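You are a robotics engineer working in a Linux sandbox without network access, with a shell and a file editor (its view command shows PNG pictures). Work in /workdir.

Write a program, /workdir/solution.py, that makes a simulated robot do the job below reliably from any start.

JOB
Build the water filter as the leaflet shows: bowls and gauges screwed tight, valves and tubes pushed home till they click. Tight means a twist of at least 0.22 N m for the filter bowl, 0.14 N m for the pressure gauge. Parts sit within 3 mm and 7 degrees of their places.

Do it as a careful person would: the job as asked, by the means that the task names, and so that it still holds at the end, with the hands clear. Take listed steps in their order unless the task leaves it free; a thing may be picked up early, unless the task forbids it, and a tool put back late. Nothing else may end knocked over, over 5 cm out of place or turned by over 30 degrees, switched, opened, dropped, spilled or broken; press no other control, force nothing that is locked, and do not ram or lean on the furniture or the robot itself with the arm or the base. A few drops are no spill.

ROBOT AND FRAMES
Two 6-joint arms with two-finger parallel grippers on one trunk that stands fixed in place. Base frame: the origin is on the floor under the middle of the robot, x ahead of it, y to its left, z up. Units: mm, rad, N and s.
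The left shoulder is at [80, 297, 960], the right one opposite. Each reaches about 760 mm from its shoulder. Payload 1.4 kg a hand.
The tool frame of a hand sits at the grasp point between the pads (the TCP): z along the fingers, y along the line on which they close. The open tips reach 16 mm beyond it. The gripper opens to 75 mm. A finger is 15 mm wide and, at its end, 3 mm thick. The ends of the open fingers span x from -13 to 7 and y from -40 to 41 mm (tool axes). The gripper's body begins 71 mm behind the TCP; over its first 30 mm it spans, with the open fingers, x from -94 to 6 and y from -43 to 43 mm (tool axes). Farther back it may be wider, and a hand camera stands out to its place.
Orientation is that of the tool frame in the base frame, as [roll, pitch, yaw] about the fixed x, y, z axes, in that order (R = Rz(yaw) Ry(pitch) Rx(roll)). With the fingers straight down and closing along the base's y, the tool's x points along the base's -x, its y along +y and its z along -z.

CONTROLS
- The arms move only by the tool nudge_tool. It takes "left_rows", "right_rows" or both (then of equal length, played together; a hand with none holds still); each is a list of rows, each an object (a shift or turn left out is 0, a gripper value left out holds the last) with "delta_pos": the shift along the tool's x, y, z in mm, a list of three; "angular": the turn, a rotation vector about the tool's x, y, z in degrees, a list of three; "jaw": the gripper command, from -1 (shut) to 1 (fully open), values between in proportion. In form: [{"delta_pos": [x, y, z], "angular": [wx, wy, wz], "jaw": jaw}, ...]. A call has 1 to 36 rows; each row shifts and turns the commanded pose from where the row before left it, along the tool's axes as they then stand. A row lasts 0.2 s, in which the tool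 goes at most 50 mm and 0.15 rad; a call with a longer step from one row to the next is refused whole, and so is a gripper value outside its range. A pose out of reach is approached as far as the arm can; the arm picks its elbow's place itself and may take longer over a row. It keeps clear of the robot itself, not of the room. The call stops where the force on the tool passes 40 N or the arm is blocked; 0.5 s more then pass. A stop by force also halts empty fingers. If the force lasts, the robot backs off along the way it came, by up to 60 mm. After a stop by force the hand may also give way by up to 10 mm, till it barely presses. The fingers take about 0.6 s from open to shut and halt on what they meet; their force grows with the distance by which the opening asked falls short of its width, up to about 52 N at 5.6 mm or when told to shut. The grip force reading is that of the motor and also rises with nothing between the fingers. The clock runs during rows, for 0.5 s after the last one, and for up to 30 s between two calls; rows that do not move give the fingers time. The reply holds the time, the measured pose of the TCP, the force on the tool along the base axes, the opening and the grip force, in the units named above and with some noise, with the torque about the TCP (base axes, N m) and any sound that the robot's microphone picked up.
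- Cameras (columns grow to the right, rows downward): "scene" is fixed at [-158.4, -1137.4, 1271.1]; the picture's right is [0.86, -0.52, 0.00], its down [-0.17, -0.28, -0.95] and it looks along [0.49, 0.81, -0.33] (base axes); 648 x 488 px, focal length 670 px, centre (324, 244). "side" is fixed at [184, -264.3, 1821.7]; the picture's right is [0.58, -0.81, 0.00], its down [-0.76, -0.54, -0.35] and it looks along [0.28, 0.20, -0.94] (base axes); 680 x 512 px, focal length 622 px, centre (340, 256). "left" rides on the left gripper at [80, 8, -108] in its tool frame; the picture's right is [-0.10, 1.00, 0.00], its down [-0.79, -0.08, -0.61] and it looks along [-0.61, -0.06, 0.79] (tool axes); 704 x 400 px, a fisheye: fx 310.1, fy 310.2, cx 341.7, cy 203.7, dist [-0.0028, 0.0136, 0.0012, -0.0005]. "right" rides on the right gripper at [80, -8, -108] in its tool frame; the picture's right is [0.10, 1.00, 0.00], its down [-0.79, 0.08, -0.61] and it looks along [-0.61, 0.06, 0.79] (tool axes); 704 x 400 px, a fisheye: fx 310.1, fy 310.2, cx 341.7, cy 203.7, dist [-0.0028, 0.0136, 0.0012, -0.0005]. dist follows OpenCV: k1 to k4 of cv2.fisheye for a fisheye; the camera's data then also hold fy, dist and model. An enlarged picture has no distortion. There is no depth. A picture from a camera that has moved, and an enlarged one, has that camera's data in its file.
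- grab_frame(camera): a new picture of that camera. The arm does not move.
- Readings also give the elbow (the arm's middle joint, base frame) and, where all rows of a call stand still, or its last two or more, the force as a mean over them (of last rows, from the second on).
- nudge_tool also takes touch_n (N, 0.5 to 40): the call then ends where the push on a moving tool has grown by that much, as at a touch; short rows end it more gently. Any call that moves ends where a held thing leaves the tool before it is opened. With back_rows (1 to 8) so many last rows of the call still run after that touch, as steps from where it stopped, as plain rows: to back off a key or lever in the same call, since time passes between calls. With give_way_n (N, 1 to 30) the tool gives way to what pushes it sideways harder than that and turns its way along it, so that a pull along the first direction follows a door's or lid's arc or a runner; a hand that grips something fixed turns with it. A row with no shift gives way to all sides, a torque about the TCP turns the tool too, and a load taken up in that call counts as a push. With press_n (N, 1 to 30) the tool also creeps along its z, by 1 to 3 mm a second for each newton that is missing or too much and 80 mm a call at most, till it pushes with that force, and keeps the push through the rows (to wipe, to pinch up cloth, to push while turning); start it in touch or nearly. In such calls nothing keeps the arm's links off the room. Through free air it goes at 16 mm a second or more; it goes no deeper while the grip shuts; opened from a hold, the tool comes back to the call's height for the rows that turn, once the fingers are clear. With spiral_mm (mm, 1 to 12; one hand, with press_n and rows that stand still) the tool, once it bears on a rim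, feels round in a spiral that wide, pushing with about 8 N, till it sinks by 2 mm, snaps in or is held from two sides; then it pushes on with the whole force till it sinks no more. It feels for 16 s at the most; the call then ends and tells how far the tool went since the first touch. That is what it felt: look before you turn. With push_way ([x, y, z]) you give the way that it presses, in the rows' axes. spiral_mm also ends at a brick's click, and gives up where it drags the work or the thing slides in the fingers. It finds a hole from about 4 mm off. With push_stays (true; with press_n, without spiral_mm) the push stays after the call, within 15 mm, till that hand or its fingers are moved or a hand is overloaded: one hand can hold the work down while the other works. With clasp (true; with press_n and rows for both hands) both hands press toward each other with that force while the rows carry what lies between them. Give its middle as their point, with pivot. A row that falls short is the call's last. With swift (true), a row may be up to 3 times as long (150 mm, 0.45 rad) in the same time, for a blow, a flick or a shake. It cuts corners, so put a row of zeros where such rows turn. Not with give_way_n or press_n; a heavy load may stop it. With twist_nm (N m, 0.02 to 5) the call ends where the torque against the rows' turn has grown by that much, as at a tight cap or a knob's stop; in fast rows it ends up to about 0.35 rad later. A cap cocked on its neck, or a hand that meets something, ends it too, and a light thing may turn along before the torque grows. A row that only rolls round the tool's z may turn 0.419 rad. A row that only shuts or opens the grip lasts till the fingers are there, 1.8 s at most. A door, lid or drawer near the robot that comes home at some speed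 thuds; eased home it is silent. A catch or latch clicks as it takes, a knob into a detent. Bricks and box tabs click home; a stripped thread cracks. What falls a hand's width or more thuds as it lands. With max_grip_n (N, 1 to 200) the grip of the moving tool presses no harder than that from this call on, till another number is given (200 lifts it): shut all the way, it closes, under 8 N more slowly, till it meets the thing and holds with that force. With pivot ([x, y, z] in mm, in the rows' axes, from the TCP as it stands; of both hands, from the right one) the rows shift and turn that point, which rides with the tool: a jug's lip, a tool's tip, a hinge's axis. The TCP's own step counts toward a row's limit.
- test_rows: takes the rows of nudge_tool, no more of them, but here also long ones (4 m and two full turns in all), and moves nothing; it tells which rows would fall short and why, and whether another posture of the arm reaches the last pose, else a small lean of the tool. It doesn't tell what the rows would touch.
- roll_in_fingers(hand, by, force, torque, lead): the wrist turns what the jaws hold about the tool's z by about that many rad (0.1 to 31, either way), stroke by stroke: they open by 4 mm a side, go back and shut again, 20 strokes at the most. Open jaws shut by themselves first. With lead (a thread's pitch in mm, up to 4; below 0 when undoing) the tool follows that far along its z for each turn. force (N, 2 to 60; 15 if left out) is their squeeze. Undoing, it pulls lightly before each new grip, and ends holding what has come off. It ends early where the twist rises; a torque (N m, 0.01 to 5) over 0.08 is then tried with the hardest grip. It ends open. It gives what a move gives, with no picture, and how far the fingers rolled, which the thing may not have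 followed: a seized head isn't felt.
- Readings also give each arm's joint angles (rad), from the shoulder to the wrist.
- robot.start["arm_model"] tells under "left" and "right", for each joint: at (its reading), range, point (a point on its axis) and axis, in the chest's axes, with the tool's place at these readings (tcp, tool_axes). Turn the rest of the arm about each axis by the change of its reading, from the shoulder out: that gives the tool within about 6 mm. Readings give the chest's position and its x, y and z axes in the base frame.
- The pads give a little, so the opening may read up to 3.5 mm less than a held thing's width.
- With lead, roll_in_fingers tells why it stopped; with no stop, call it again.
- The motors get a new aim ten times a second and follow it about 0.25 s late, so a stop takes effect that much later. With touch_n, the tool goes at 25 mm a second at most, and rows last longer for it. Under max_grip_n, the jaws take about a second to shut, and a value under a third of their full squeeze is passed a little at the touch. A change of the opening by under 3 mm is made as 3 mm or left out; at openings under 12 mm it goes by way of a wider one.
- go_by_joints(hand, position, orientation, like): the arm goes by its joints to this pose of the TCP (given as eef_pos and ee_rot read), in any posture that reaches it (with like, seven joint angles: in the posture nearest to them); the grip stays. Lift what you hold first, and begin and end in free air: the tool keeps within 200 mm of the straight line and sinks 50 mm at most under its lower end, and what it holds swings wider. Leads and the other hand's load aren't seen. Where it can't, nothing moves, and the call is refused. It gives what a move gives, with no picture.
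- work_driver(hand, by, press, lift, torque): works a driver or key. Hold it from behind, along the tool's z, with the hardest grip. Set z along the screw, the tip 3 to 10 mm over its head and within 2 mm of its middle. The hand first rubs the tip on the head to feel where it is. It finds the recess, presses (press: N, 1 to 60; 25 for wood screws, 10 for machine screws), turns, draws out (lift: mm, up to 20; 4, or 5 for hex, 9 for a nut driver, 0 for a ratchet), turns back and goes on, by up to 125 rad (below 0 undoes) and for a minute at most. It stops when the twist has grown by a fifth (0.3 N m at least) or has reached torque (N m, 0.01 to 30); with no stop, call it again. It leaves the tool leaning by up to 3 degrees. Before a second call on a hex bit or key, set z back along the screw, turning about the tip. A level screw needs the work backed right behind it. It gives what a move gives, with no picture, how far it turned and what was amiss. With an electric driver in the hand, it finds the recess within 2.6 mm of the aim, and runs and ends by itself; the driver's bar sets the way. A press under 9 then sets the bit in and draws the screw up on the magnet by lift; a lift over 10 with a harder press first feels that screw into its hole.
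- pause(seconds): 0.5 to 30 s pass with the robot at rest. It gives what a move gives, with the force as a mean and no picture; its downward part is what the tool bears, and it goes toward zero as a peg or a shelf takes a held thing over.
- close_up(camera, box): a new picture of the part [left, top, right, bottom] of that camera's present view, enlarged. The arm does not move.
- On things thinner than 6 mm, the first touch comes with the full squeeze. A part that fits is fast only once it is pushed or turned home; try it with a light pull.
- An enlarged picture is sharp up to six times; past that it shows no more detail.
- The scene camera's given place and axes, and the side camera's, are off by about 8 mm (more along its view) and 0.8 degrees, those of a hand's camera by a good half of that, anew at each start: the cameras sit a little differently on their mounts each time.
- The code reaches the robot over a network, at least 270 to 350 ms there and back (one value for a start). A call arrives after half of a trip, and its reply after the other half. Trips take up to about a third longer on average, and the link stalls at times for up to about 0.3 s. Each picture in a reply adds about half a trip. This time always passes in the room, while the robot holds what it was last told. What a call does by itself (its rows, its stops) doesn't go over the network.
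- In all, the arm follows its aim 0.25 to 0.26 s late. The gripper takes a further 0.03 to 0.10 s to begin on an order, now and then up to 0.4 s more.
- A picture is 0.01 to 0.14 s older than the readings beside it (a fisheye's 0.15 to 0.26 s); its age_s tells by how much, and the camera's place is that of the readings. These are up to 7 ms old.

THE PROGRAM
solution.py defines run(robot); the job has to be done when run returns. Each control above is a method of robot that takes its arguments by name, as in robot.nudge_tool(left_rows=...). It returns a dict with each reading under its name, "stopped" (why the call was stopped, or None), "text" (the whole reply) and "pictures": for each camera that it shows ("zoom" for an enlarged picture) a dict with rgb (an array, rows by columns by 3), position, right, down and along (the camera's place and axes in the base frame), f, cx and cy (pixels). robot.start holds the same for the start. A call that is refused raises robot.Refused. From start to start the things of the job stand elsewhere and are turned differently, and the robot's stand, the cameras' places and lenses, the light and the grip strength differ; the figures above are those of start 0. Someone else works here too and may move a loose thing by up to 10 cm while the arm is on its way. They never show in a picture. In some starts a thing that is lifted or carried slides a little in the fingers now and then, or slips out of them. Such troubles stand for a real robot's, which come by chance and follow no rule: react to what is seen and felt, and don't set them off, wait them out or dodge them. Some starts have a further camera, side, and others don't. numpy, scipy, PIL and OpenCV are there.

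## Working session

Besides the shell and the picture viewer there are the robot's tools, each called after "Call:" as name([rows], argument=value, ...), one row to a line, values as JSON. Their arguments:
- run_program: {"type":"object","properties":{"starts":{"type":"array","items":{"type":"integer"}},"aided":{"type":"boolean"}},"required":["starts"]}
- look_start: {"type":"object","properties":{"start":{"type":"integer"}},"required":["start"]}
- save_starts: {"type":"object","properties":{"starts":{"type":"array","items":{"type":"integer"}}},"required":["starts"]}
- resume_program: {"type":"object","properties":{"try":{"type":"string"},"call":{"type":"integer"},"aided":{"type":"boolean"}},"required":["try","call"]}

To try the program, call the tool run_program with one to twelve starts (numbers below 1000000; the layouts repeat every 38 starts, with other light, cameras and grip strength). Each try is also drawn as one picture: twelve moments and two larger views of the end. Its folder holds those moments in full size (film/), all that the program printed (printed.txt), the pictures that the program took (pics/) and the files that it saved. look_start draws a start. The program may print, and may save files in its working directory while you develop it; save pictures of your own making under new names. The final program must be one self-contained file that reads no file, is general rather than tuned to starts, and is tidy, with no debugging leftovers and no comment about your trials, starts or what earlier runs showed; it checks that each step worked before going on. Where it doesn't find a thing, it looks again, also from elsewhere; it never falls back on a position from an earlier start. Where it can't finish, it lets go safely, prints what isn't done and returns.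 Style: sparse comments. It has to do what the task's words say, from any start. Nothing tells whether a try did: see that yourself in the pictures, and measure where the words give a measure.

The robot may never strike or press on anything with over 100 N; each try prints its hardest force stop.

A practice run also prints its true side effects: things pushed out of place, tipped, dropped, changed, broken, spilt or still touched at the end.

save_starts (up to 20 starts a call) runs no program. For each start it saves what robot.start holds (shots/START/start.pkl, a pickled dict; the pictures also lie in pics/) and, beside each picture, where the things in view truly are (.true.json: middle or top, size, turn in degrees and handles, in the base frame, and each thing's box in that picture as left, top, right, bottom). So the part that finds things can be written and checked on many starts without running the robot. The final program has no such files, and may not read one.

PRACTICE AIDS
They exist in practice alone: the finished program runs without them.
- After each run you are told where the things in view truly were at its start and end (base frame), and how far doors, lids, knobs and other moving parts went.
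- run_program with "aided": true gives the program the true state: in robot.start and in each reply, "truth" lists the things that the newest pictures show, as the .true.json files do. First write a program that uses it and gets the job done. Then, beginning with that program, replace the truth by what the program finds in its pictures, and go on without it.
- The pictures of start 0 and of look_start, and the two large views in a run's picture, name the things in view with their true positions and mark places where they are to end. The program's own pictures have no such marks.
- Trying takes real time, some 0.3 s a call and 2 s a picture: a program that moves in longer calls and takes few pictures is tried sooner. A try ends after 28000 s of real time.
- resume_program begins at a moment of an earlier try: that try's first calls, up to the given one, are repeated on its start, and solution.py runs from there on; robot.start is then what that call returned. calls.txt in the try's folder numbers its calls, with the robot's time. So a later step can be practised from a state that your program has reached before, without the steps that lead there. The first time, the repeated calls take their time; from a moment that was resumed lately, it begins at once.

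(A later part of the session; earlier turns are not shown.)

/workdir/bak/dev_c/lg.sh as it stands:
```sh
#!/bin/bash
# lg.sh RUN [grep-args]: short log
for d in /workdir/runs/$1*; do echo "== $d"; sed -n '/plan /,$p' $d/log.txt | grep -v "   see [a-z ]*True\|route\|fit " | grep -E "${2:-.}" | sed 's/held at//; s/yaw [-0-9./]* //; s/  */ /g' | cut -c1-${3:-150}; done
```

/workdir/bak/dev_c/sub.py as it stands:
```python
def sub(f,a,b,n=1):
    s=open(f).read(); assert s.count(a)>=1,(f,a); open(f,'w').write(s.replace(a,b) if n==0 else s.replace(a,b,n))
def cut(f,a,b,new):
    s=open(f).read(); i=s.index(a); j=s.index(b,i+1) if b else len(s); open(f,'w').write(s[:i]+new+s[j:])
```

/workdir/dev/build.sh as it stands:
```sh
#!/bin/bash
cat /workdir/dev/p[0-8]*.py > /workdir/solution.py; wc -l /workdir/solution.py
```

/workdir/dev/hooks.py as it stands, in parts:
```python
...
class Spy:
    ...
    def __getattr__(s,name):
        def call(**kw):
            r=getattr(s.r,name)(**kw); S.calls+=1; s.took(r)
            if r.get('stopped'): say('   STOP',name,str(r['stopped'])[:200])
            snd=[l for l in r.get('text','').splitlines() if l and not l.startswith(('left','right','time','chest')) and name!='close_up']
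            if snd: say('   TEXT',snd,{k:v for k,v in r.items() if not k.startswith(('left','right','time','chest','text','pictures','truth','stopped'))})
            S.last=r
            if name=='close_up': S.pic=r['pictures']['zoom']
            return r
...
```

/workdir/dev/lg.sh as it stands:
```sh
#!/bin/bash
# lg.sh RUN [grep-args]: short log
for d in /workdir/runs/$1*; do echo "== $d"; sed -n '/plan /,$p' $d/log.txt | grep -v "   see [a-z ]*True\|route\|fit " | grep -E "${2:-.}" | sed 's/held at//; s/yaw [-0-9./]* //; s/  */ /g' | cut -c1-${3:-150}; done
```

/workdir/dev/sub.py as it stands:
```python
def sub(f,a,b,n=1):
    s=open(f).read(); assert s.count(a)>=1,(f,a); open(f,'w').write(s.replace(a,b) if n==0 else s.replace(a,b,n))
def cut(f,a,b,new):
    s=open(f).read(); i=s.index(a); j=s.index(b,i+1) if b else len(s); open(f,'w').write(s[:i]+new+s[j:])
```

```bash
cd /workdir; dev/lg.sh 042 "plan |TROUBLE|STOP|TEXT|NUDGED|check|entered|LEFT|put |False" 170 | awk '/STOP/{c++; if(c>6) next} {print}' | head -230
```

```text
== /workdir/runs/042_start38
[ 76 143s] plan gasket at [-149. 89. 15.] c5.1 left h3 t20 270>330 seat 0.3s
[ 116 215s] entered gasket 22 calls
[ 121 222s] check gasket True [0. 0. 0. 0. 0. 0.] TRUE [ 8. 80. 33.] tilt 0 want [ 8.5 80. 33. ]
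[ 121 222s] plan gasket at [-149. -0. 15.] c16.7 right h3 t30 90>15 seat 0.4s
[ 153 284s] entered gasket 17 calls
[ 158 294s] check gasket True [0. 0. 0. 0. 0. 0.] TRUE [ 9. 0. 33.] tilt 0 want [ 8.5 0. 33. ]
[ 158 294s] plan gasket at [-150. -88. 15.] c16.3 right h3 t20 90>30 seat 0.3s
[ 189 359s] entered gasket 16 calls
[ 194 369s] check gasket True [0. 0. 0. 0. 0. 0.] TRUE [ 8. -80. 33.] tilt 0 want [ 8.5 -80. 33. ]
[ 194 369s] plan sediment cartridge at [-36. 419. 43.] c2.7 left h68 t30 0>315 seat 0.2s
[ 253 476s] entered sediment cartridge 38 calls
[ 260 487s] check sediment cartridge True [0. 0. 0. 0. 0. 0.] TRUE [ 8. 80. 92.] tilt 0 want [ 8.5 80. 91.9]
[ 260 487s] plan carbon cartridge at [-201. 344. 44.] c2.9 left h68 t40 60>315 seat 0.2s
[ 286 532s] entered carbon cartridge 13 calls
[ 293 542s] check carbon cartridge True [0. 0. 0. 0. 0. 0.] TRUE [ 8. 0. 92.] tilt 0 want [ 8.5 0. 91.9]
[ 293 543s] plan polishing cartridge at [-94. 256. 45.] c3.1 left h68 t50 15>330 seat 0.2s
[ 295 546s] see gauge False 
[ 452 763s] entered polishing cartridge 140 calls
[ 459 774s] check polishing cartridge True [0. 0. 0. 0. 0. 0.] TRUE [ 8. -80. 92.] tilt 0 want [ 8.5 -80. 91.9]
[ 459 775s] plan bowl at [-134. -324. 27.] c4.5 left h124 t70 45>0 seat 0.3s
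[ 501 831s] entered bowl 22 calls
[ 611 1015s] check bowl True [0. 0. 0. 0. 0. 0.] TRUE [ 8. 80. 100.] tilt 0 want [ 8.5 80. 99.5]
[ 611 1016s] plan bowl at [ 199. -316. 27.] c9.1 right h8 t130 330>345 rest [-149. 256. 27.] 0 0.5s
[ 641 1066s] put bowl [-151.3 316.6 27. ]
[ 641 1066s] plan bowl at [-151. 317. 27.] c3.1 left h88 t50 345>0 seat 0.2s
[ 645 1073s] see gauge False 
[ 645 1073s] plan bowl at [-144. 315. 27.] c3.1 left h88 t50 345>0 seat 0.2s
[ 781 1260s] entered bowl 113 calls
[ 896 1497s] check bowl True [0. 0. 0. 0. 0. 0.] TRUE [ 8. 0. 99.] tilt 0 want [ 8.5 0. 99.5]
[ 896 1497s] plan bowl at [-191. -444. 27.] c3.8 right h64 t75 0>0 seat 0.2s
[ 933 1553s] entered bowl 15 calls
[1042 1761s] STOP nudge_tool stopped in row 18 (right hand): the held thing left the tool; the commanded pose is now the measured one
[1042 1761s] TEXT ['stopped in row 18 (right hand): the held thing left the tool; the commanded pose is now the measured one'] {}
[1042 1761s] TROUBLE Trouble the hand met something while turning the bowl
[1044 1766s] plan bowl at [ 8. -80. 99.] c2.8 right h64 t30 15>0 seat 0.5s
[1046 1769s] see bowl False 
[1050 1774s] see bowl False 
[1050 1774s] TROUBLE Trouble the bowl is not as it was
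[1145 1932s] TROUBLE Trouble no bowl can be taken
[1200 2014s] see bowl False 
[1245 2084s] TROUBLE Trouble no bowl can be taken
[1325 2208s] see bowl False 
[1348 2244s] TROUBLE Trouble no bowl can be taken
[1350 2246s] LEFT ['bowl', 'gauge', 'gauge', 'inlet valve', 'outlet valve', 'inlet tube', 'outlet tube']
== /workdir/runs/042_start39
[ 78 143s] plan gasket at [-150. 89. 15.] c4.4 left h3 t0 270>90 seat 0.3s
[ 112 207s] entered gasket 20 calls
[ 118 215s] check gasket True [0. 0. 0. 0. 0. 0.] TRUE [ 8. 80. 33.] tilt 0 want [ 8.5 80. 33. ]
[ 118 215s] plan gasket at [-151. -1. 15.] c16.4 left h3 t25 270>315 seat 0.3s
[ 166 296s] entered gasket 27 calls
[ 172 302s] check gasket True [0. 0. 0. 0. 0. 0.] TRUE [ 8. 0. 33.] tilt 0 want [ 8.5 0. 33. ]
[ 172 303s] plan gasket at [-151. -89. 15.] c16.7 left h3 t30 270>330 seat 0.4s
[ 233 417s] entered gasket 43 calls
[ 239 425s] check gasket True [0. 0. 0. 0. 0. 0.] TRUE [ 8. -80. 33.] tilt 0 want [ 8.5 -80. 33. ]
[ 239 426s] plan sediment cartridge at [-138. 317. 44.] c2.6 left h68 t20 0>345 seat 0.2s
[ 242 432s] see carbon cartridge False 
[ 275 479s] entered sediment cartridge 19 calls
[ 282 490s] check sediment cartridge True [0. 0. 0. 0. 0. 0.] TRUE [ 8. 80. 92.] tilt 0 want [ 8.5 80. 91.9]
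[ 282 490s] plan carbon cartridge at [-198. 173. 45.] c2.7 left h68 t30 0>0 seat 0.3s
[ 311 534s] entered carbon cartridge 13 calls
[ 318 545s] check carbon cartridge True [0. 0. 0. 0. 0. 0.] TRUE [ 8. 0. 92.] tilt 0 want [ 8.5 0. 91.9]
[ 318 545s] plan polishing cartridge at [-49. 405. 44.] c2.9 left h68 t40 0>0 seat 0.2s
[ 364 606s] entered polishing cartridge 27 calls
[ 371 617s] check polishing cartridge True [0. 0. 0. 0. 0. 0.] TRUE [ 8. -80. 92.] tilt 0 want [ 8.5 -80. 91.9]
[ 371 617s] plan bowl at [-124. -249. 27.] c4.9 right h124 t90 0>15 seat 0.3s
[ 406 664s] STOP nudge_tool stopped in row 2 (right hand): the force on the tool passed its limit at 40 N (the readings are from after the stop); the commanded pose is no
[ 406 664s] TEXT ['stops so far: 1, the hardest at 40 N', 'stopped in row 2 (right hand): the force on the tool passed its limit at 40 N (the readings are from after the 
[ 407 665s] TEXT ['stops so far: 1, the hardest at 40 N'] {'stops so far': '1, the hardest at 40 N'}
[ 409 668s] TEXT ['stops so far: 1, the hardest at 40 N'] {'stops so far': '1, the hardest at 40 N'}
[ 410 669s] TEXT ['stops so far: 1, the hardest at 40 N'] {'stops so far': '1, the hardest at 40 N'}
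[ 411 671s] TEXT ['stops so far: 1, the hardest at 40 N'] {'stops so far': '1, the hardest at 40 N'}
[ 412 672s] TEXT ['stops so far: 1, the hardest at 40 N'] {'stops so far': '1, the hardest at 40 N'}
[ 413 673s] TEXT ['stops so far: 1, the hardest at 40 N'] {'stops so far': '1, the hardest at 40 N'}
[ 416 677s] TEXT ['stops so far: 1, the hardest at 40 N'] {'stops so far': '1, the hardest at 40 N'}
[ 417 678s] TEXT ['stops so far: 1, the hardest at 40 N'] {'stops so far': '1, the hardest at 40 N'}
[ 418 679s] TEXT ['stops so far: 1, the hardest at 40 N'] {'stops so far': '1, the hardest at 40 N'}
[ 419 680s] TEXT ['stops so far: 1, the hardest at 40 N'] {'stops so far': '1, the hardest at 40 N'}
[ 421 682s] TEXT ['stops so far: 1, the hardest at 40 N'] {'stops so far': '1, the hardest at 40 N'}
[ 422 683s] TEXT ['stops so far: 1, the hardest at 40 N'] {'stops so far': '1, the hardest at 40 N'}
[ 423 684s] TEXT ['stops so far: 1, the hardest at 40 N'] {'stops so far': '1, the hardest at 40 N'}
[ 424 685s] TEXT ['stops so far: 1, the hardest at 40 N'] {'stops so far': '1, the hardest at 40 N'}
[ 425 687s] TEXT ['stops so far: 1, the hardest at 40 N'] {'stops so far': '1, the hardest at 40 N'}
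[ 426 688s] TEXT ['stops so far: 1, the hardest at 40 N'] {'stops so far': '1, the hardest at 40 N'}
[ 427 689s] TEXT ['stops so far: 1, the hardest at 40 N'] {'stops so far': '1, the hardest at 40 N'}
[ 428 690s] TEXT ['stops so far: 1, the hardest at 40 N'] {'stops so far': '1, the hardest at 40 N'}
[ 429 691s] TEXT ['stops so far: 1, the hardest at 40 N'] {'stops so far': '1, the hardest at 40 N'}
[ 430 692s] TEXT ['stops so far: 1, the hardest at 40 N'] {'stops so far': '1, the hardest at 40 N'}
[ 431 694s] TEXT ['stops so far: 1, the hardest at 40 N'] {'stops so far': '1, the hardest at 40 N'}
[ 432 695s] entered bowl 36 calls
[ 433 697s] TEXT ['stops so far: 1, the hardest at 40 N'] {'stops so far': '1, the hardest at 40 N'}
[ 434 698s] TEXT ['stops so far: 1, the hardest at 40 N'] {'stops so far': '1, the hardest at 40 N'}
[ 435 699s] TEXT ['stops so far: 1, the hardest at 40 N'] {'stops so far': '1, the hardest at 40 N'}
[ 436 700s] TEXT ['stops so far: 1, the hardest at 40 N'] {'stops so far': '1, the hardest at 40 N'}
[ 437 704s] TEXT ['stops so far: 1, the hardest at 40 N'] {'stops so far': '1, the hardest at 40 N'}
[ 438 706s] TEXT ['stops so far: 1, the hardest at 40 N'] {'stops so far': '1, the hardest at 40 N'}
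[ 441 709s] TEXT ['stops so far: 1, the hardest at 40 N'] {'stops so far': '1, the hardest at 40 N'}
[ 442 710s] TEXT ['stops so far: 1, the hardest at 40 N'] {'stops so far': '1, the hardest at 40 N'}
[ 443 711s] TEXT ['stops so far: 1, the hardest at 40 N'] {'stops so far': '1, the hardest at 40 N'}
[ 444 712s] TEXT ['stops so far: 1, the hardest at 40 N'] {'stops so far': '1, the hardest at 40 N'}
[ 445 712s] TEXT ['stops so far: 1, the hardest at 40 N'] {'stops so far': '1, the hardest at 40 N'}
[ 446 713s] TEXT ['stops so far: 1, the hardest at 40 N'] {'stops so far': '1, the hardest at 40 N'}
[ 447 714s] TEXT ['stops so far: 1, the hardest at 40 N'] {'stops so far': '1, the hardest at 40 N'}
[ 448 714s] TEXT ['stops so far: 1, the hardest at 40 N'] {'stops so far': '1, the hardest at 40 N'}
[ 449 715s] TEXT ['stops so far: 1, the hardest at 40 N'] {'stops so far': '1, the hardest at 40 N'}
[ 450 716s] TEXT ['stops so far: 1, the hardest at 40 N'] {'stops so far': '1, the hardest at 40 N'}
[ 451 721s] TEXT ['stops so far: 1, the hardest at 40 N'] {'stops so far': '1, the hardest at 40 N'}
[ 452 723s] TEXT ['stops so far: 1, the hardest at 40 N'] {'stops so far': '1, the hardest at 40 N'}
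[ 453 723s] TEXT ['stops so far: 1, the hardest at 40 N'] {'stops so far': '1, the hardest at 40 N'}
[ 454 726s] TEXT ['stops so far: 1, the hardest at 40 N'] {'stops so far': '1, the hardest at 40 N'}
[ 455 727s] TEXT ['stops so far: 1, the hardest at 40 N'] {'stops so far': '1, the hardest at 40 N'}
[ 456 728s] TEXT ['stops so far: 1, the hardest at 40 N'] {'stops so far': '1, the hardest at 40 N'}
[ 457 729s] TEXT ['stops so far: 1, the hardest at 40 N'] {'stops so far': '1, the hardest at 40 N'}
[ 458 734s] TEXT ['stops so far: 1, the hardest at 40 N'] {'stops so far': '1, the hardest at 40 N'}
[ 459 735s] TEXT ['stops so far: 1, the hardest at 40 N'] {'stops so far': '1, the hardest at 40 N'}
[ 460 736s] TEXT ['stops so far: 1, the hardest at 40 N'] {'stops so far': '1, the hardest at 40 N'}
[ 461 739s] TEXT ['stops so far: 1, the hardest at 40 N'] {'stops so far': '1, the hardest at 40 N'}
[ 462 740s] TEXT ['stops so far: 1, the hardest at 40 N'] {'stops so far': '1, the hardest at 40 N'}
[ 463 741s] TEXT ['stops so far: 1, the hardest at 40 N'] {'stops so far': '1, the hardest at 40 N'}
[ 464 742s] TEXT ['stops so far: 1, the hardest at 40 N'] {'stops so far': '1, the hardest at 40 N'}
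[ 465 747s] TEXT ['stops so far: 1, the hardest at 40 N'] {'stops so far': '1, the hardest at 40 N'}
[ 466 748s] TEXT ['stops so far: 1, the hardest at 40 N'] {'stops so far': '1, the hardest at 40 N'}
[ 467 749s] TEXT ['stops so far: 1, the hardest at 40 N'] {'stops so far': '1, the hardest at 40 N'}
[ 468 752s] TEXT ['stops so far: 1, the hardest at 40 N'] {'stops so far': '1, the hardest at 40 N'}
[ 469 752s] TEXT ['stops so far: 1, the hardest at 40 N'] {'stops so far': '1, the hardest at 40 N'}
[ 470 753s] TEXT ['stops so far: 1, the hardest at 40 N'] {'stops so far': '1, the hardest at 40 N'}
[ 471 754s] TEXT ['stops so far: 1, the hardest at 40 N'] {'stops so far': '1, the hardest at 40 N'}
[ 472 755s] TEXT ['stops so far: 1, the hardest at 40 N'] {'stops so far': '1, the hardest at 40 N'}
[ 473 760s] TEXT ['stops so far: 1, the hardest at 40 N'] {'stops so far': '1, the hardest at 40 N'}
[ 474 762s] TEXT ['stops so far: 1, the hardest at 40 N'] {'stops so far': '1, the hardest at 40 N'}
[ 475 763s] TEXT ['stops so far: 1, the hardest at 40 N'] {'stops so far': '1, the hardest at 40 N'}
[ 476 766s] TEXT ['stops so far: 1, the hardest at 40 N'] {'stops so far': '1, the hardest at 40 N'}
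[ 477 766s] TEXT ['stops so far: 1, the hardest at 40 N'] {'stops so far': '1, the hardest at 40 N'}
[ 478 767s] TEXT ['stops so far: 1, the hardest at 40 N'] {'stops so far': '1, the hardest at 40 N'}
[ 479 768s] TEXT ['stops so far: 1, the hardest at 40 N'] {'stops so far': '1, the hardest at 40 N'}
[ 480 769s] TEXT ['stops so far: 1, the hardest at 40 N'] {'stops so far': '1, the hardest at 40 N'}
[ 481 774s] TEXT ['stops so far: 1, the hardest at 40 N'] {'stops so far': '1, the hardest at 40 N'}
[ 482 775s] TEXT ['stops so far: 1, the hardest at 40 N'] {'stops so far': '1, the hardest at 40 N'}
[ 483 776s] TEXT ['stops so far: 1, the hardest at 40 N'] {'stops so far': '1, the hardest at 40 N'}
[ 484 779s] TEXT ['stops so far: 1, the hardest at 40 N'] {'stops so far': '1, the hardest at 40 N'}
[ 485 779s] TEXT ['stops so far: 1, the hardest at 40 N'] {'stops so far': '1, the hardest at 40 N'}
[ 486 780s] TEXT ['stops so far: 1, the hardest at 40 N'] {'stops so far': '1, the hardest at 40 N'}
[ 487 781s] TEXT ['stops so far: 1, the hardest at 40 N'] {'stops so far': '1, the hardest at 40 N'}
[ 488 783s] TEXT ['stops so far: 1, the hardest at 40 N'] {'stops so far': '1, the hardest at 40 N'}
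[ 489 787s] TEXT ['stops so far: 1, the hardest at 40 N'] {'stops so far': '1, the hardest at 40 N'}
[ 490 788s] TEXT ['stops so far: 1, the hardest at 40 N'] {'stops so far': '1, the hardest at 40 N'}
[ 491 789s] TEXT ['stops so far: 1, the hardest at 40 N'] {'stops so far': '1, the hardest at 40 N'}
[ 492 792s] TEXT ['stops so far: 1, the hardest at 40 N'] {'stops so far': '1, the hardest at 40 N'}
[ 493 792s] TEXT ['stops so far: 1, the hardest at 40 N'] {'stops so far': '1, the hardest at 40 N'}
[ 494 793s] TEXT ['stops so far: 1, the hardest at 40 N'] {'stops so far': '1, the hardest at 40 N'}
[ 495 794s] TEXT ['stops so far: 1, the hardest at 40 N'] {'stops so far': '1, the hardest at 40 N'}
[ 496 798s] TEXT ['stops so far: 1, the hardest at 40 N'] {'stops so far': '1, the hardest at 40 N'}
[ 497 799s] TEXT ['stops so far: 1, the hardest at 40 N'] {'stops so far': '1, the hardest at 40 N'}
[ 498 800s] TEXT ['stops so far: 1, the hardest at 40 N'] {'stops so far': '1, the hardest at 40 N'}
[ 499 803s] TEXT ['stops so far: 1, the hardest at 40 N'] {'stops so far': '1, the hardest at 40 N'}
[ 500 803s] TEXT ['stops so far: 1, the hardest at 40 N'] {'stops so far': '1, the hardest at 40 N'}
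[ 501 804s] TEXT ['stops so far: 1, the hardest at 40 N'] {'stops so far': '1, the hardest at 40 N'}
[ 502 805s] TEXT ['stops so far: 1, the hardest at 40 N'] {'stops so far': '1, the hardest at 40 N'}
[ 503 806s] TEXT ['stops so far: 1, the hardest at 40 N'] {'stops so far': '1, the hardest at 40 N'}
[ 504 811s] TEXT ['stops so far: 1, the hardest at 40 N'] {'stops so far': '1, the hardest at 40 N'}
[ 505 812s] TEXT ['stops so far: 1, the hardest at 40 N'] {'stops so far': '1, the hardest at 40 N'}
[ 506 813s] TEXT ['stops so far: 1, the hardest at 40 N'] {'stops so far': '1, the hardest at 40 N'}
[ 507 815s] TEXT ['stops so far: 1, the hardest at 40 N'] {'stops so far': '1, the hardest at 40 N'}
[ 508 816s] TEXT ['stops so far: 1, the hardest at 40 N'] {'stops so far': '1, the hardest at 40 N'}
[ 509 817s] TEXT ['stops so far: 1, the hardest at 40 N'] {'stops so far': '1, the hardest at 40 N'}
[ 510 818s] TEXT ['stops so far: 1, the hardest at 40 N'] {'stops so far': '1, the hardest at 40 N'}
[ 511 823s] TEXT ['stops so far: 1, the hardest at 40 N'] {'stops so far': '1, the hardest at 40 N'}
[ 512 824s] TEXT ['stops so far: 1, the hardest at 40 N'] {'stops so far': '1, the hardest at 40 N'}
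[ 513 825s] TEXT ['stops so far: 1, the hardest at 40 N'] {'stops so far': '1, the hardest at 40 N'}
[ 514 828s] TEXT ['stops so far: 1, the hardest at 40 N'] {'stops so far': '1, the hardest at 40 N'}
[ 515 829s] TEXT ['stops so far: 1, the hardest at 40 N'] {'stops so far': '1, the hardest at 40 N'}
[ 516 830s] TEXT ['stops so far: 1, the hardest at 40 N'] {'stops so far': '1, the hardest at 40 N'}
[ 517 831s] TEXT ['stops so far: 1, the hardest at 40 N'] {'stops so far': '1, the hardest at 40 N'}
[ 518 836s] TEXT ['stops so far: 1, the hardest at 40 N'] {'stops so far': '1, the hardest at 40 N'}
[ 519 838s] TEXT ['stops so far: 1, the hardest at 40 N'] {'stops so far': '1, the hardest at 40 N'}
[ 520 839s] TEXT ['stops so far: 1, the hardest at 40 N'] {'stops so far': '1, the hardest at 40 N'}
[ 521 842s] TEXT ['stops so far: 1, the hardest at 40 N'] {'stops so far': '1, the hardest at 40 N'}
[ 522 842s] TEXT ['stops so far: 1, the hardest at 40 N'] {'stops so far': '1, the hardest at 40 N'}
[ 523 843s] TEXT ['stops so far: 1, the hardest at 40 N'] {'stops so far': '1, the hardest at 40 N'}
[ 524 844s] TEXT ['stops so far: 1, the hardest at 40 N'] {'stops so far': '1, the hardest at 40 N'}
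[ 525 845s] TEXT ['stops so far: 1, the hardest at 40 N'] {'stops so far': '1, the hardest at 40 N'}
[ 526 850s] TEXT ['stops so far: 1, the hardest at 40 N'] {'stops so far': '1, the hardest at 40 N'}
[ 527 852s] TEXT ['stops so far: 1, the hardest at 40 N'] {'stops so far': '1, the hardest at 40 N'}
[ 528 853s] TEXT ['stops so far: 1, the hardest at 40 N'] {'stops so far': '1, the hardest at 40 N'}
[ 529 856s] TEXT ['stops so far: 1, the hardest at 40 N'] {'stops so far': '1, the hardest at 40 N'}
[ 530 857s] TEXT ['stops so far: 1, the hardest at 40 N'] {'stops so far': '1, the hardest at 40 N'}
[ 531 859s] TEXT ['stops so far: 1, the hardest at 40 N'] {'stops so far': '1, the hardest at 40 N'}
[ 532 860s] TEXT ['stops so far: 1, the hardest at 40 N'] {'stops so far': '1, the hardest at 40 N'}
[ 533 865s] TEXT ['stops so far: 1, the hardest at 40 N'] {'stops so far': '1, the hardest at 40 N'}
[ 534 867s] TEXT ['stops so far: 1, the hardest at 40 N'] {'stops so far': '1, the hardest at 40 N'}
[ 535 868s] TEXT ['stops so far: 1, the hardest at 40 N'] {'stops so far': '1, the hardest at 40 N'}
[ 536 871s] TEXT ['stops so far: 1, the hardest at 40 N'] {'stops so far': '1, the hardest at 40 N'}
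[ 537 872s] TEXT ['stops so far: 1, the hardest at 40 N'] {'stops so far': '1, the hardest at 40 N'}
[ 538 873s] TEXT ['stops so far: 1, the hardest at 40 N'] {'stops so far': '1, the hardest at 40 N'}
[ 539 875s] TEXT ['stops so far: 1, the hardest at 40 N'] {'stops so far': '1, the hardest at 40 N'}
[ 540 881s] TEXT ['stops so far: 1, the hardest at 40 N'] {'stops so far': '1, the hardest at 40 N'}
[ 541 882s] TEXT ['stops so far: 1, the hardest at 40 N'] {'stops so far': '1, the hardest at 40 N'}
[ 542 883s] TEXT ['stops so far: 1, the hardest at 40 N'] {'stops so far': '1, the hardest at 40 N'}
[ 543 884s] TEXT ['stops so far: 1, the hardest at 40 N'] {'stops so far': '1, the hardest at 40 N'}
[ 544 886s] check bowl True [0. 0. 0. 0. 0. 0.] TRUE [ 8. 80. 99.] tilt 0 want [ 8.5 80. 99.5]
[ 544 886s] plan bowl at [ 124. -279. 27.] c5.9 right h124 t-60 165>135 rest [-165. -230. 0.] 1 0.5s
[ 545 889s] TEXT ['stops so far: 1, the hardest at 40 N'] {'stops so far': '1, the hardest at 40 N'}
[ 546 892s] TEXT ['stops so far: 1, the hardest at 40 N'] {'stops so far': '1, the hardest at 40 N'}
[ 548 895s] plan bowl at [ 127. -283. 27.] c5.8 right h64 t-45 165>135 rest [-165. -230. 0.] 1 0.5s
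[ 549 896s] TEXT ['stops so far: 1, the hardest at 40 N'] {'stops so far': '1, the hardest at 40 N'}
[ 551 898s] see outlet tube False 
[ 552 901s] TEXT ['stops so far: 1, the hardest at 40 N'] {'stops so far': '1, the hardest at 40 N'}
[ 555 904s] TEXT ['stops so far: 1, the hardest at 40 N'] {'stops so far': '1, the hardest at 40 N'}
[ 558 907s] TEXT ['stops so far: 1, the hardest at 40 N'] {'stops so far': '1, the hardest at 40 N'}
[ 559 908s] TEXT ['stops so far: 1, the hardest at 40 N'] {'stops so far': '1, the hardest at 40 N'}
[ 560 908s] TEXT ['stops so far: 1, the hardest at 40 N'] {'stops so far': '1, the hardest at 40 N'}
[ 561 910s] TEXT ['stops so far: 1, the hardest at 40 N'] {'stops so far': '1, the hardest at 40 N'}
[ 562 911s] TEXT ['stops so far: 1, the hardest at 40 N'] {'stops so far': '1, the hardest at 40 N'}
[ 563 913s] TEXT ['stops so far: 1, the hardest at 40 N'] {'stops so far': '1, the hardest at 40 N'}
[ 565 922s] TEXT ['stops so far: 1, the hardest at 40 N'] {'stops so far': '1, the hardest at 40 N'}
[ 568 926s] TEXT ['stops so far: 1, the hardest at 40 N'] {'stops so far': '1, the hardest at 40 N'}
[ 569 927s] TEXT ['stops so far: 1, the hardest at 40 N'] {'stops so far': '1, the hardest at 40 N'}
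[ 570 928s] TEXT ['stops so far: 1, the hardest at 40 N'] {'stops so far': '1, the hardest at 40 N'}
[ 571 930s] TEXT ['stops so far: 1, the hardest at 40 N'] {'stops so far': '1, the hardest at 40 N'}
[ 572 931s] TEXT ['stops so far: 1, the hardest at 40 N'] {'stops so far': '1, the hardest at 40 N'}
[ 573 932s] TEXT ['stops so far: 1, the hardest at 40 N'] {'stops so far': '1, the hardest at 40 N'}
[ 574 933s] TEXT ['stops so far: 1, the hardest at 40 N'] {'stops so far': '1, the hardest at 40 N'}
[ 575 935s] TEXT ['stops so far: 1, the hardest at 40 N'] {'stops so far': '1, the hardest at 40 N'}
[ 575 935s] put bowl [-163.7 -228.5 62.6]
[ 575 935s] plan bowl at [-164. -229. 63.] c2.8 left h64 t30 0>0 seat 0.3s
[ 576 939s] TEXT ['stops so far: 1, the hardest at 40 N'] {'stops so far': '1, the hardest at 40 N'}
[ 577 942s] TEXT ['stops so far: 1, the hardest at 40 N'] {'stops so far': '1, the hardest at 40 N'}
[ 580 947s] TEXT ['stops so far: 1, the hardest at 40 N'] {'stops so far': '1, the hardest at 40 N'}
[ 583 950s] TEXT ['stops so far: 1, the hardest at 40 N'] {'stops so far': '1, the hardest at 40 N'}
[ 586 953s] TEXT ['stops so far: 1, the hardest at 40 N'] {'stops so far': '1, the hardest at 40 N'}
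```

View /workdir/runs/042_start43/film.png

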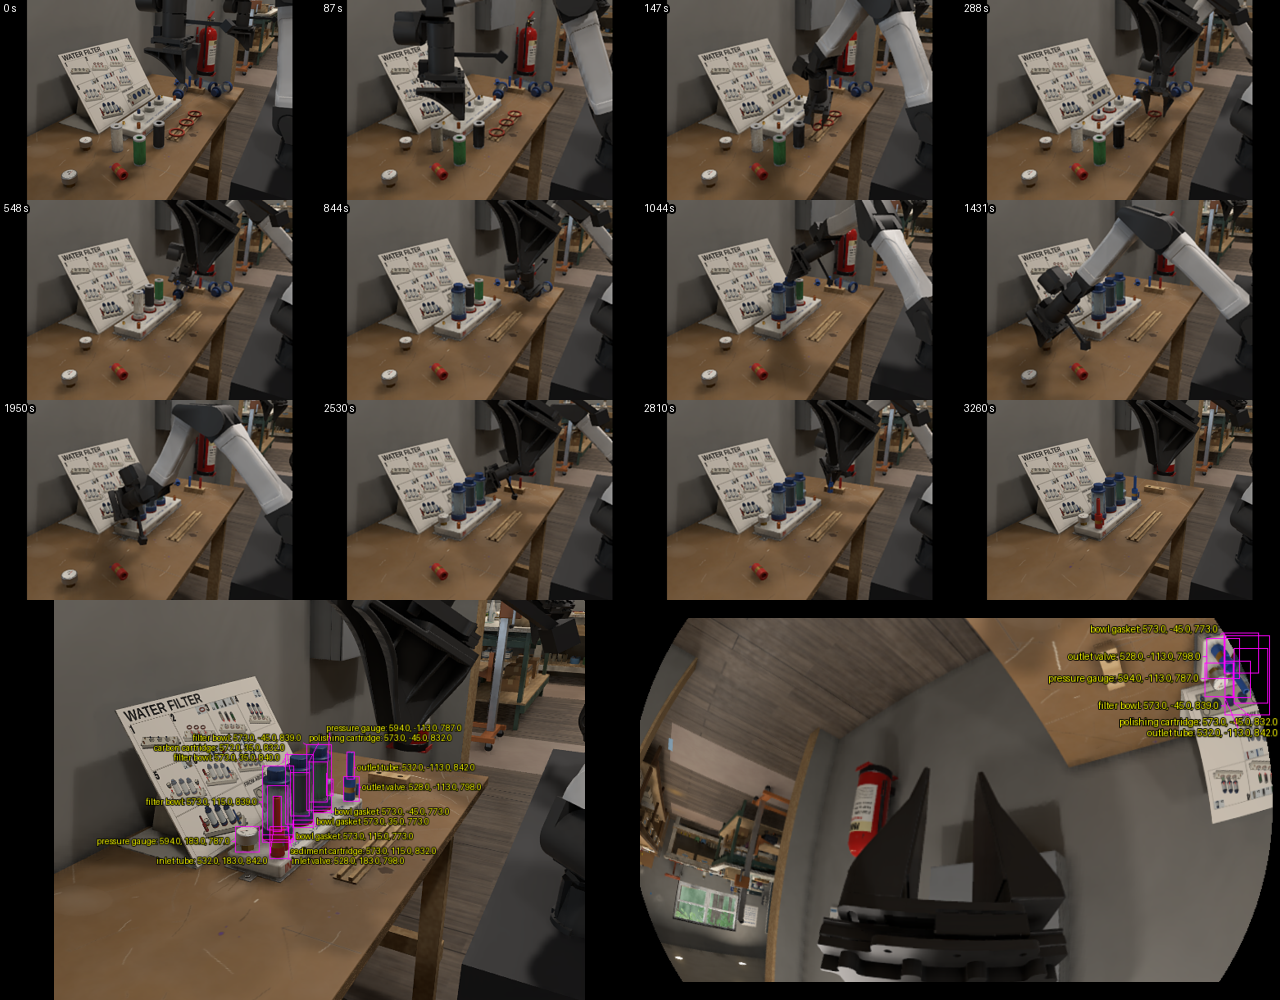

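```bash
cd /workdir; sed -i "s/grep -v \"   see \[a-z \]\*True/grep -v \"TEXT \\\\['stops so\\\\|   see [a-z ]*True/" dev/lg.sh; cat dev/lg.sh
python3 - <<'E'
import sys; sys.path.insert(0,'/workdir/dev')
from sub import sub
sub('/workdir/dev/hooks.py',"('left','right','time','chest')) and name","('left','right','time','chest','stop')) and name")
E
dev/lg.sh 042_start39 "plan |TROUBLE|STOP|TEXT|NUDGED|check|entered|LEFT|put |False" 130 | sed -n '24,60p'; dev/lg.sh 042_start42 "plan |TROUBLE|STOP|TEXT|NUDGED|check|entered|LEFT|put |False" 130 | grep -v check | head -50
```

```text
#!/bin/bash
# lg.sh RUN [grep-args]: short log
for d in /workdir/runs/$1*; do echo "== $d"; sed -n '/plan /,$p' $d/log.txt | grep -v "TEXT \['stops so\|   see [a-z ]*True\|route\|fit " | grep -E "${2:-.}" | sed 's/held at//; s/yaw [-0-9./]* //; s/  */ /g' | cut -c1-${3:-150}; done
[ 544 886s] check bowl True [0. 0. 0. 0. 0. 0.] TRUE [ 8. 80. 99.] tilt 0 want [ 8.5 80. 99.5]
[ 544 886s] plan bowl at [ 124. -279. 27.] c5.9 right h124 t-60 165>135 rest [-165. -230. 0.] 1 0.5s
[ 548 895s] plan bowl at [ 127. -283. 27.] c5.8 right h64 t-45 165>135 rest [-165. -230. 0.] 1 0.5s
[ 551 898s] see outlet tube False 
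[ 575 935s] put bowl [-163.7 -228.5 62.6]
[ 575 935s] plan bowl at [-164. -229. 63.] c2.8 left h64 t30 0>0 seat 0.3s
[ 612 990s] entered bowl 15 calls
[ 706 1151s] check bowl True [0. 0. 0. 0. 0. 0.] TRUE [ 8. 0. 99.] tilt 0 want [ 8.5 0. 99.5]
[ 706 1151s] plan bowl at [-196. -438. 27.] c4.1 right h88 t80 0>0 seat 0.2s
[ 710 1158s] see inlet tube False 
[ 744 1211s] entered bowl 22 calls
[ 872 1463s] check bowl True [0. 0. 0. 0. 0. 0.] TRUE [ 8. -80. 99.] tilt 0 want [ 8.5 -80. 99.5]
[ 872 1463s] plan gauge at [-121. 186. 14.] c2.9 left h25 t40 0>285 seat 0.4s
[ 928 1544s] entered gauge 37 calls
[ 981 1626s] STOP nudge_tool stopped in row 4 (left hand): the force on the tool passed its limit at 40 N (the readings are from a
[ 981 1626s] TROUBLE Trouble the hand met something
[ 983 1630s] plan gauge at [ 29. 148. 49.] c5.9 left h25 t50 285>315 rest [ -53. -280. 0.] 1 0.5s
[1000 1659s] STOP nudge_tool stopped in row 4 (left hand): the force on the tool passed its limit at 40 N (the readings are from a
[1000 1659s] TROUBLE Trouble the arm met something on its way
[1002 1663s] STOP nudge_tool stopped in row 6 (left hand): the force on the tool passed its limit at 44 N (the readings are from a
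[1003 1665s] STOP nudge_tool stopped in row 4 (left hand): the force on the tool passed its limit at 40 N (the readings are from a
[1003 1665s] plan gauge at [ -2. 315. 15.] c2.9 left h25 t40 0>285 seat 0.2s
[1004 1668s] STOP nudge_tool stopped in row 4 (left hand): the force on the tool passed its limit at 48 N (the readings are from a
[1004 1668s] TROUBLE Trouble the arm met something on its way
[1006 1671s] STOP nudge_tool stopped in row 6 (left hand): the force on the tool passed its limit at 43 N (the readings are from a
[1007 1674s] STOP nudge_tool stopped in row 4 (left hand): the force on the tool passed its limit at 40 N (the readings are from a
[1007 1674s] plan gauge at [ -2. 315. 15.] c5.8 left h25 t30 0>285 rest [-133. -230. 0.] 1 0.5s
[1008 1677s] STOP nudge_tool stopped in row 5 (left hand): the force on the tool passed its limit at 40 N (the readings are from a
[1008 1677s] TROUBLE Trouble the arm met something on its way
[1010 1680s] STOP nudge_tool stopped in row 6 (left hand): the force on the tool passed its limit at 44 N (the readings are from a
[1018 1693s] STOP nudge_tool stopped in row 2 (left hand): the force on the tool passed its limit at 40 N (the readings are from a
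[1018 1693s] plan gauge at [ -2. 315. 15.] c2.9 left h25 t40 0>285 seat 0.2s
[1019 1697s] STOP nudge_tool stopped in row 4 (left hand): the force on the tool passed its limit at 40 N (the readings are from a
[1019 1697s] TROUBLE Trouble the arm met something on its way
[1021 1702s] STOP nudge_tool stopped in row 6 (left hand): the force on the tool passed its limit at 43 N (the readings are from a
[1022 1704s] STOP nudge_tool stopped in row 3 (left hand): the force on the tool passed its limit at 42 N (the readings are from a
[1022 1705s] plan gauge at [ -2. 315. 15.] c5.8 left h25 t30 0>285 rest [-133. -230. 0.] 1 0.5s
== /workdir/runs/042_start42
[ 77 148s] plan gasket at [-151. 87. 15.] c4.2 right h3 t20 90>30 seat 0.4s
[ 126 237s] entered gasket 34 calls
[ 132 249s] plan gasket at [-151. -0. 15.] c3.5 right h3 t0 90>120 seat 0.3s
[ 159 305s] entered gasket 14 calls
[ 165 316s] plan gasket at [-150. -88. 15.] c3.3 right h3 t0 90>105 seat 0.3s
[ 168 323s] see bowl False 
[ 194 378s] entered gasket 16 calls
[ 199 390s] plan sediment cartridge at [-25. 442. 43.] c2.9 left h68 t40 0>300 seat 0.2s
[ 230 455s] entered sediment cartridge 16 calls
[ 236 465s] plan carbon cartridge at [-81. 345. 43.] c3.0 right h55 t45 60>0 seat 0.3s
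[ 240 473s] see gauge False 
[ 240 473s] see gauge False 
[ 240 473s] plan carbon cartridge at [-77. 342. 44.] c3.0 right h55 t45 45>0 seat 0.2s
[ 243 477s] see polishing cartridge False 
[ 272 519s] entered carbon cartridge 14 calls
[ 279 530s] plan polishing cartridge at [ 56. 302. 42.] c4.2 left h68 t70 300>345 seat 0.2s
[ 283 538s] see gauge False 
[ 328 600s] entered polishing cartridge 31 calls
[ 335 611s] plan bowl at [ 32. -276. 26.] c7.0 right h8 t130 345>345 rest [-149. 356. 27.] 0 0.7s
[ 339 620s] see outlet tube False 
[ 343 625s] see bowl False 
[ 343 625s] TROUBLE Trouble the bowl is not as it was
[ 349 633s] plan bowl at [-213. -233. 27.] c3.6 right h124 t70 330>0 seat 0.3s
[ 381 677s] entered bowl 16 calls
[ 475 857s] plan bowl at [ -67. -314. 27.] c5.5 right h64 t75 330>30 seat 0.2s
[ 478 861s] see outlet tube False 
[ 524 917s] entered bowl 23 calls
[ 631 1103s] plan bowl at [ 192. -320. 26.] c10.0 right h8 t100 30>345 rest [-149. 256. 27.] 0 0.7s
[ 659 1144s] put bowl [-148.5 318.5 27. ]
[ 659 1144s] plan bowl at [-149. 319. 27.] c3.1 left h124 t50 45>300 seat 0.3s
[ 698 1201s] entered bowl 16 calls
[ 801 1398s] plan gauge at [-38. 236. 15.] c11.4 left h25 t40 330>285 seat 0.5s
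[ 838 1452s] entered gauge 18 calls
[1054 1756s] plan gauge at [-37. 236. 15.] c2.9 right h25 t40 0>75 seat 0.4s
[1063 1774s] plan gauge at [-212. 307. 16.] c2.9 right h25 t40 0>75 seat 0.3s
[1084 1793s] TROUBLE Refused row 1 steps farther than a row can; nothing moved
[1084 1794s] plan gauge at [-208. 308. 16.] c2.9 right h25 t40 0>75 seat 0.3s
[1084 1794s] TROUBLE Refused row 1 steps farther than a row can; nothing moved
[1084 1795s] plan gauge at [-208. 308. 16.] c2.9 right h25 t40 0>75 seat 0.3s
[1084 1795s] TROUBLE Refused row 1 steps farther than a row can; nothing moved
[1084 1795s] plan gauge at [-208. 308. 16.] c2.9 right h25 t40 0>75 seat 0.3s
[1084 1796s] TROUBLE Refused row 1 steps farther than a row can; nothing moved
[1084 1796s] plan gauge at [-208. 308. 16.] c2.9 right h25 t40 0>75 seat 0.3s
[1084 1796s] TROUBLE Refused row 1 steps farther than a row can; nothing moved
[1085 1797s] TROUBLE Refused row 1 steps farther than a row can; nothing moved
[1086 1798s] TROUBLE Refused row 1 steps farther than a row can; nothing moved
[1087 1799s] TROUBLE Refused row 1 steps farther than a row can; nothing moved
[1087 1799s] LEFT ['gauge', 'inlet valve', 'outlet valve', 'inlet tube', 'outlet tube']
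```

```bash
cd /workdir; dev/lg.sh 042_start43 "plan |TROUBLE|STOP|TEXT|NUDGED|entered|LEFT|put |False" 130 | head -70
```

```text
== /workdir/runs/042_start43
[ 76 143s] plan gasket at [-149. 88. 15.] c16.4 left h3 t25 285>315 seat 0.3s
[ 119 218s] entered gasket 26 calls
[ 125 229s] plan gasket at [-150. -2. 15.] c16.7 left h3 t30 285>330 seat 0.4s
[ 169 304s] entered gasket 23 calls
[ 175 312s] plan gasket at [-148. -89. 15.] c16.7 right h3 t30 90>15 seat 0.3s
[ 233 430s] entered gasket 34 calls
[ 239 441s] plan sediment cartridge at [-26. 256. 43.] c2.7 left h68 t30 0>0 seat 0.2s
[ 268 485s] entered sediment cartridge 13 calls
[ 274 496s] plan carbon cartridge at [-128. 178. 45.] c2.9 left h68 t40 0>0 seat 0.3s
[ 325 567s] entered carbon cartridge 37 calls
[ 331 577s] plan polishing cartridge at [-121. 282. 45.] c3.0 left h55 t45 0>345 seat 0.2s
[ 361 622s] entered polishing cartridge 13 calls
[ 367 633s] plan bowl at [ -5. -273. 27.] c3.8 right h64 t75 345>0 seat 0.3s
[ 372 642s] see bowl False 
[ 372 642s] see inlet tube False 
[ 372 642s] see outlet tube False 
[ 398 685s] entered bowl 12 calls
[ 502 879s] plan bowl at [-168. -392. 27.] c3.3 right h124 t60 345>0 seat 0.2s
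[ 506 885s] see inlet tube False 
[ 506 885s] see outlet tube False 
[ 538 930s] entered bowl 17 calls
[ 637 1108s] plan bowl at [ -75. -429. 27.] c5.9 right h88 t90 15>345 seat 0.2s
[ 641 1115s] see outlet valve False 
[ 675 1160s] entered bowl 18 calls
[ 777 1364s] plan gauge at [ 65. 299. 15.] c3.0 left h25 t45 0>285 seat 0.2s
[ 832 1443s] entered gauge 36 calls
[1176 1953s] plan gauge at [-14. 450. 15.] c5.8 left h25 t40 0>285 rest [-133. -230. 0.] 1 0.5s
[1204 1993s] put gauge [-131.1 -234.9 15.5]
[1204 1994s] plan gauge at [-131. -235. 16.] c3.0 right h25 t45 30>75 seat 0.3s
[1237 2042s] entered gauge 18 calls
[1424 2356s] plan inlet valve at [-107. 354. 9.] c6.0 left h42 t-40 300>300 rest [-60. 320. 0.] 1 0.7s
[1430 2367s] see inlet valve False 
[1430 2367s] TROUBLE Trouble the inlet valve is not as it was
[1435 2375s] plan outlet valve at [ 87. -430. 9.] c10.5 right h8 t130 120>120 rest [-210. -401. 13.] 0 2.2s
[1464 2415s] put outlet valve [-201.1 -372. 8.9]
[1464 2417s] plan outlet valve at [-201. -372. 9.] c6.2 right h42 t60 120>120 rest [ -60. -280. 0.] 1 1.4s
[1489 2450s] put outlet valve [ -52.8 -269. 24.5]
[1489 2450s] plan outlet valve at [ -53. -269. 24.] c3.2 right h42 t25 45>45 seat 0.3s
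[1492 2455s] see inlet tube False 
[1492 2455s] see outlet tube False 
[1524 2496s] entered outlet valve 14 calls
[1528 2509s] TEXT ['heard: snap'] {'heard': 'snap'}
[1533 2517s] plan inlet valve at [-107. 353. 9.] c6.0 left h42 t-40 300>300 rest [-60. 320. 0.] 1 0.6s
[1540 2528s] see inlet valve False 
[1540 2528s] TROUBLE Trouble the inlet valve is not as it was
[1545 2536s] plan inlet valve at [-106. 353. 9.] c6.0 left h42 t-40 300>300 rest [-100. 320. 0.] 1 0.8s
[1550 2544s] see inlet valve False 
[1550 2544s] TROUBLE Trouble the inlet valve is not as it was
[1555 2551s] plan inlet valve at [-106. 353. 9.] c6.0 left h42 t-40 300>300 rest [-60. 320. 0.] 1 0.7s
[1563 2563s] see inlet valve False 
[1563 2563s] TROUBLE Trouble the inlet valve is not as it was
[1568 2571s] plan inlet valve at [-107. 353. 9.] c6.0 left h42 t-40 300>300 rest [-60. 320. 0.] 1 0.7s
[1596 2610s] put inlet valve [-64.1 323.4 24.5]
[1596 2610s] plan inlet valve at [-64. 323. 24.] c3.2 left h42 t25 315>315 seat 0.2s
[1622 2651s] entered inlet valve 9 calls
[1626 2673s] TEXT ['heard: snap'] {'heard': 'snap'}
[1631 2684s] plan inlet tube at [ -71. -366. 41.] c6.6 right h62 t60 30>45 seat 0.4s
[1675 2788s] entered inlet tube 24 calls
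[1680 2818s] STOP nudge_tool stopped in row 12 (right hand): the arm was blocked; the commanded pose is now the measured one
[1681 2823s] STOP nudge_tool stopped in row 11 (right hand): the arm was blocked; the commanded pose is now the measured one
[1681 2823s] TEXT ['heard: snap', 'stops so far: 2', 'stopped in row 11 (right hand): the arm was blocked; the commanded pose is n
[1688 2835s] plan outlet tube at [ -16. -367. 41.] c3.0 right h62 t20 0>0 seat 0.2s
[1797 2990s] entered outlet tube 90 calls
[1801 3004s] TEXT ['heard: snap', 'stops so far: 2'] {'heard': 'snap', 'stops so far': 2}
[1808 3012s] LEFT []
```

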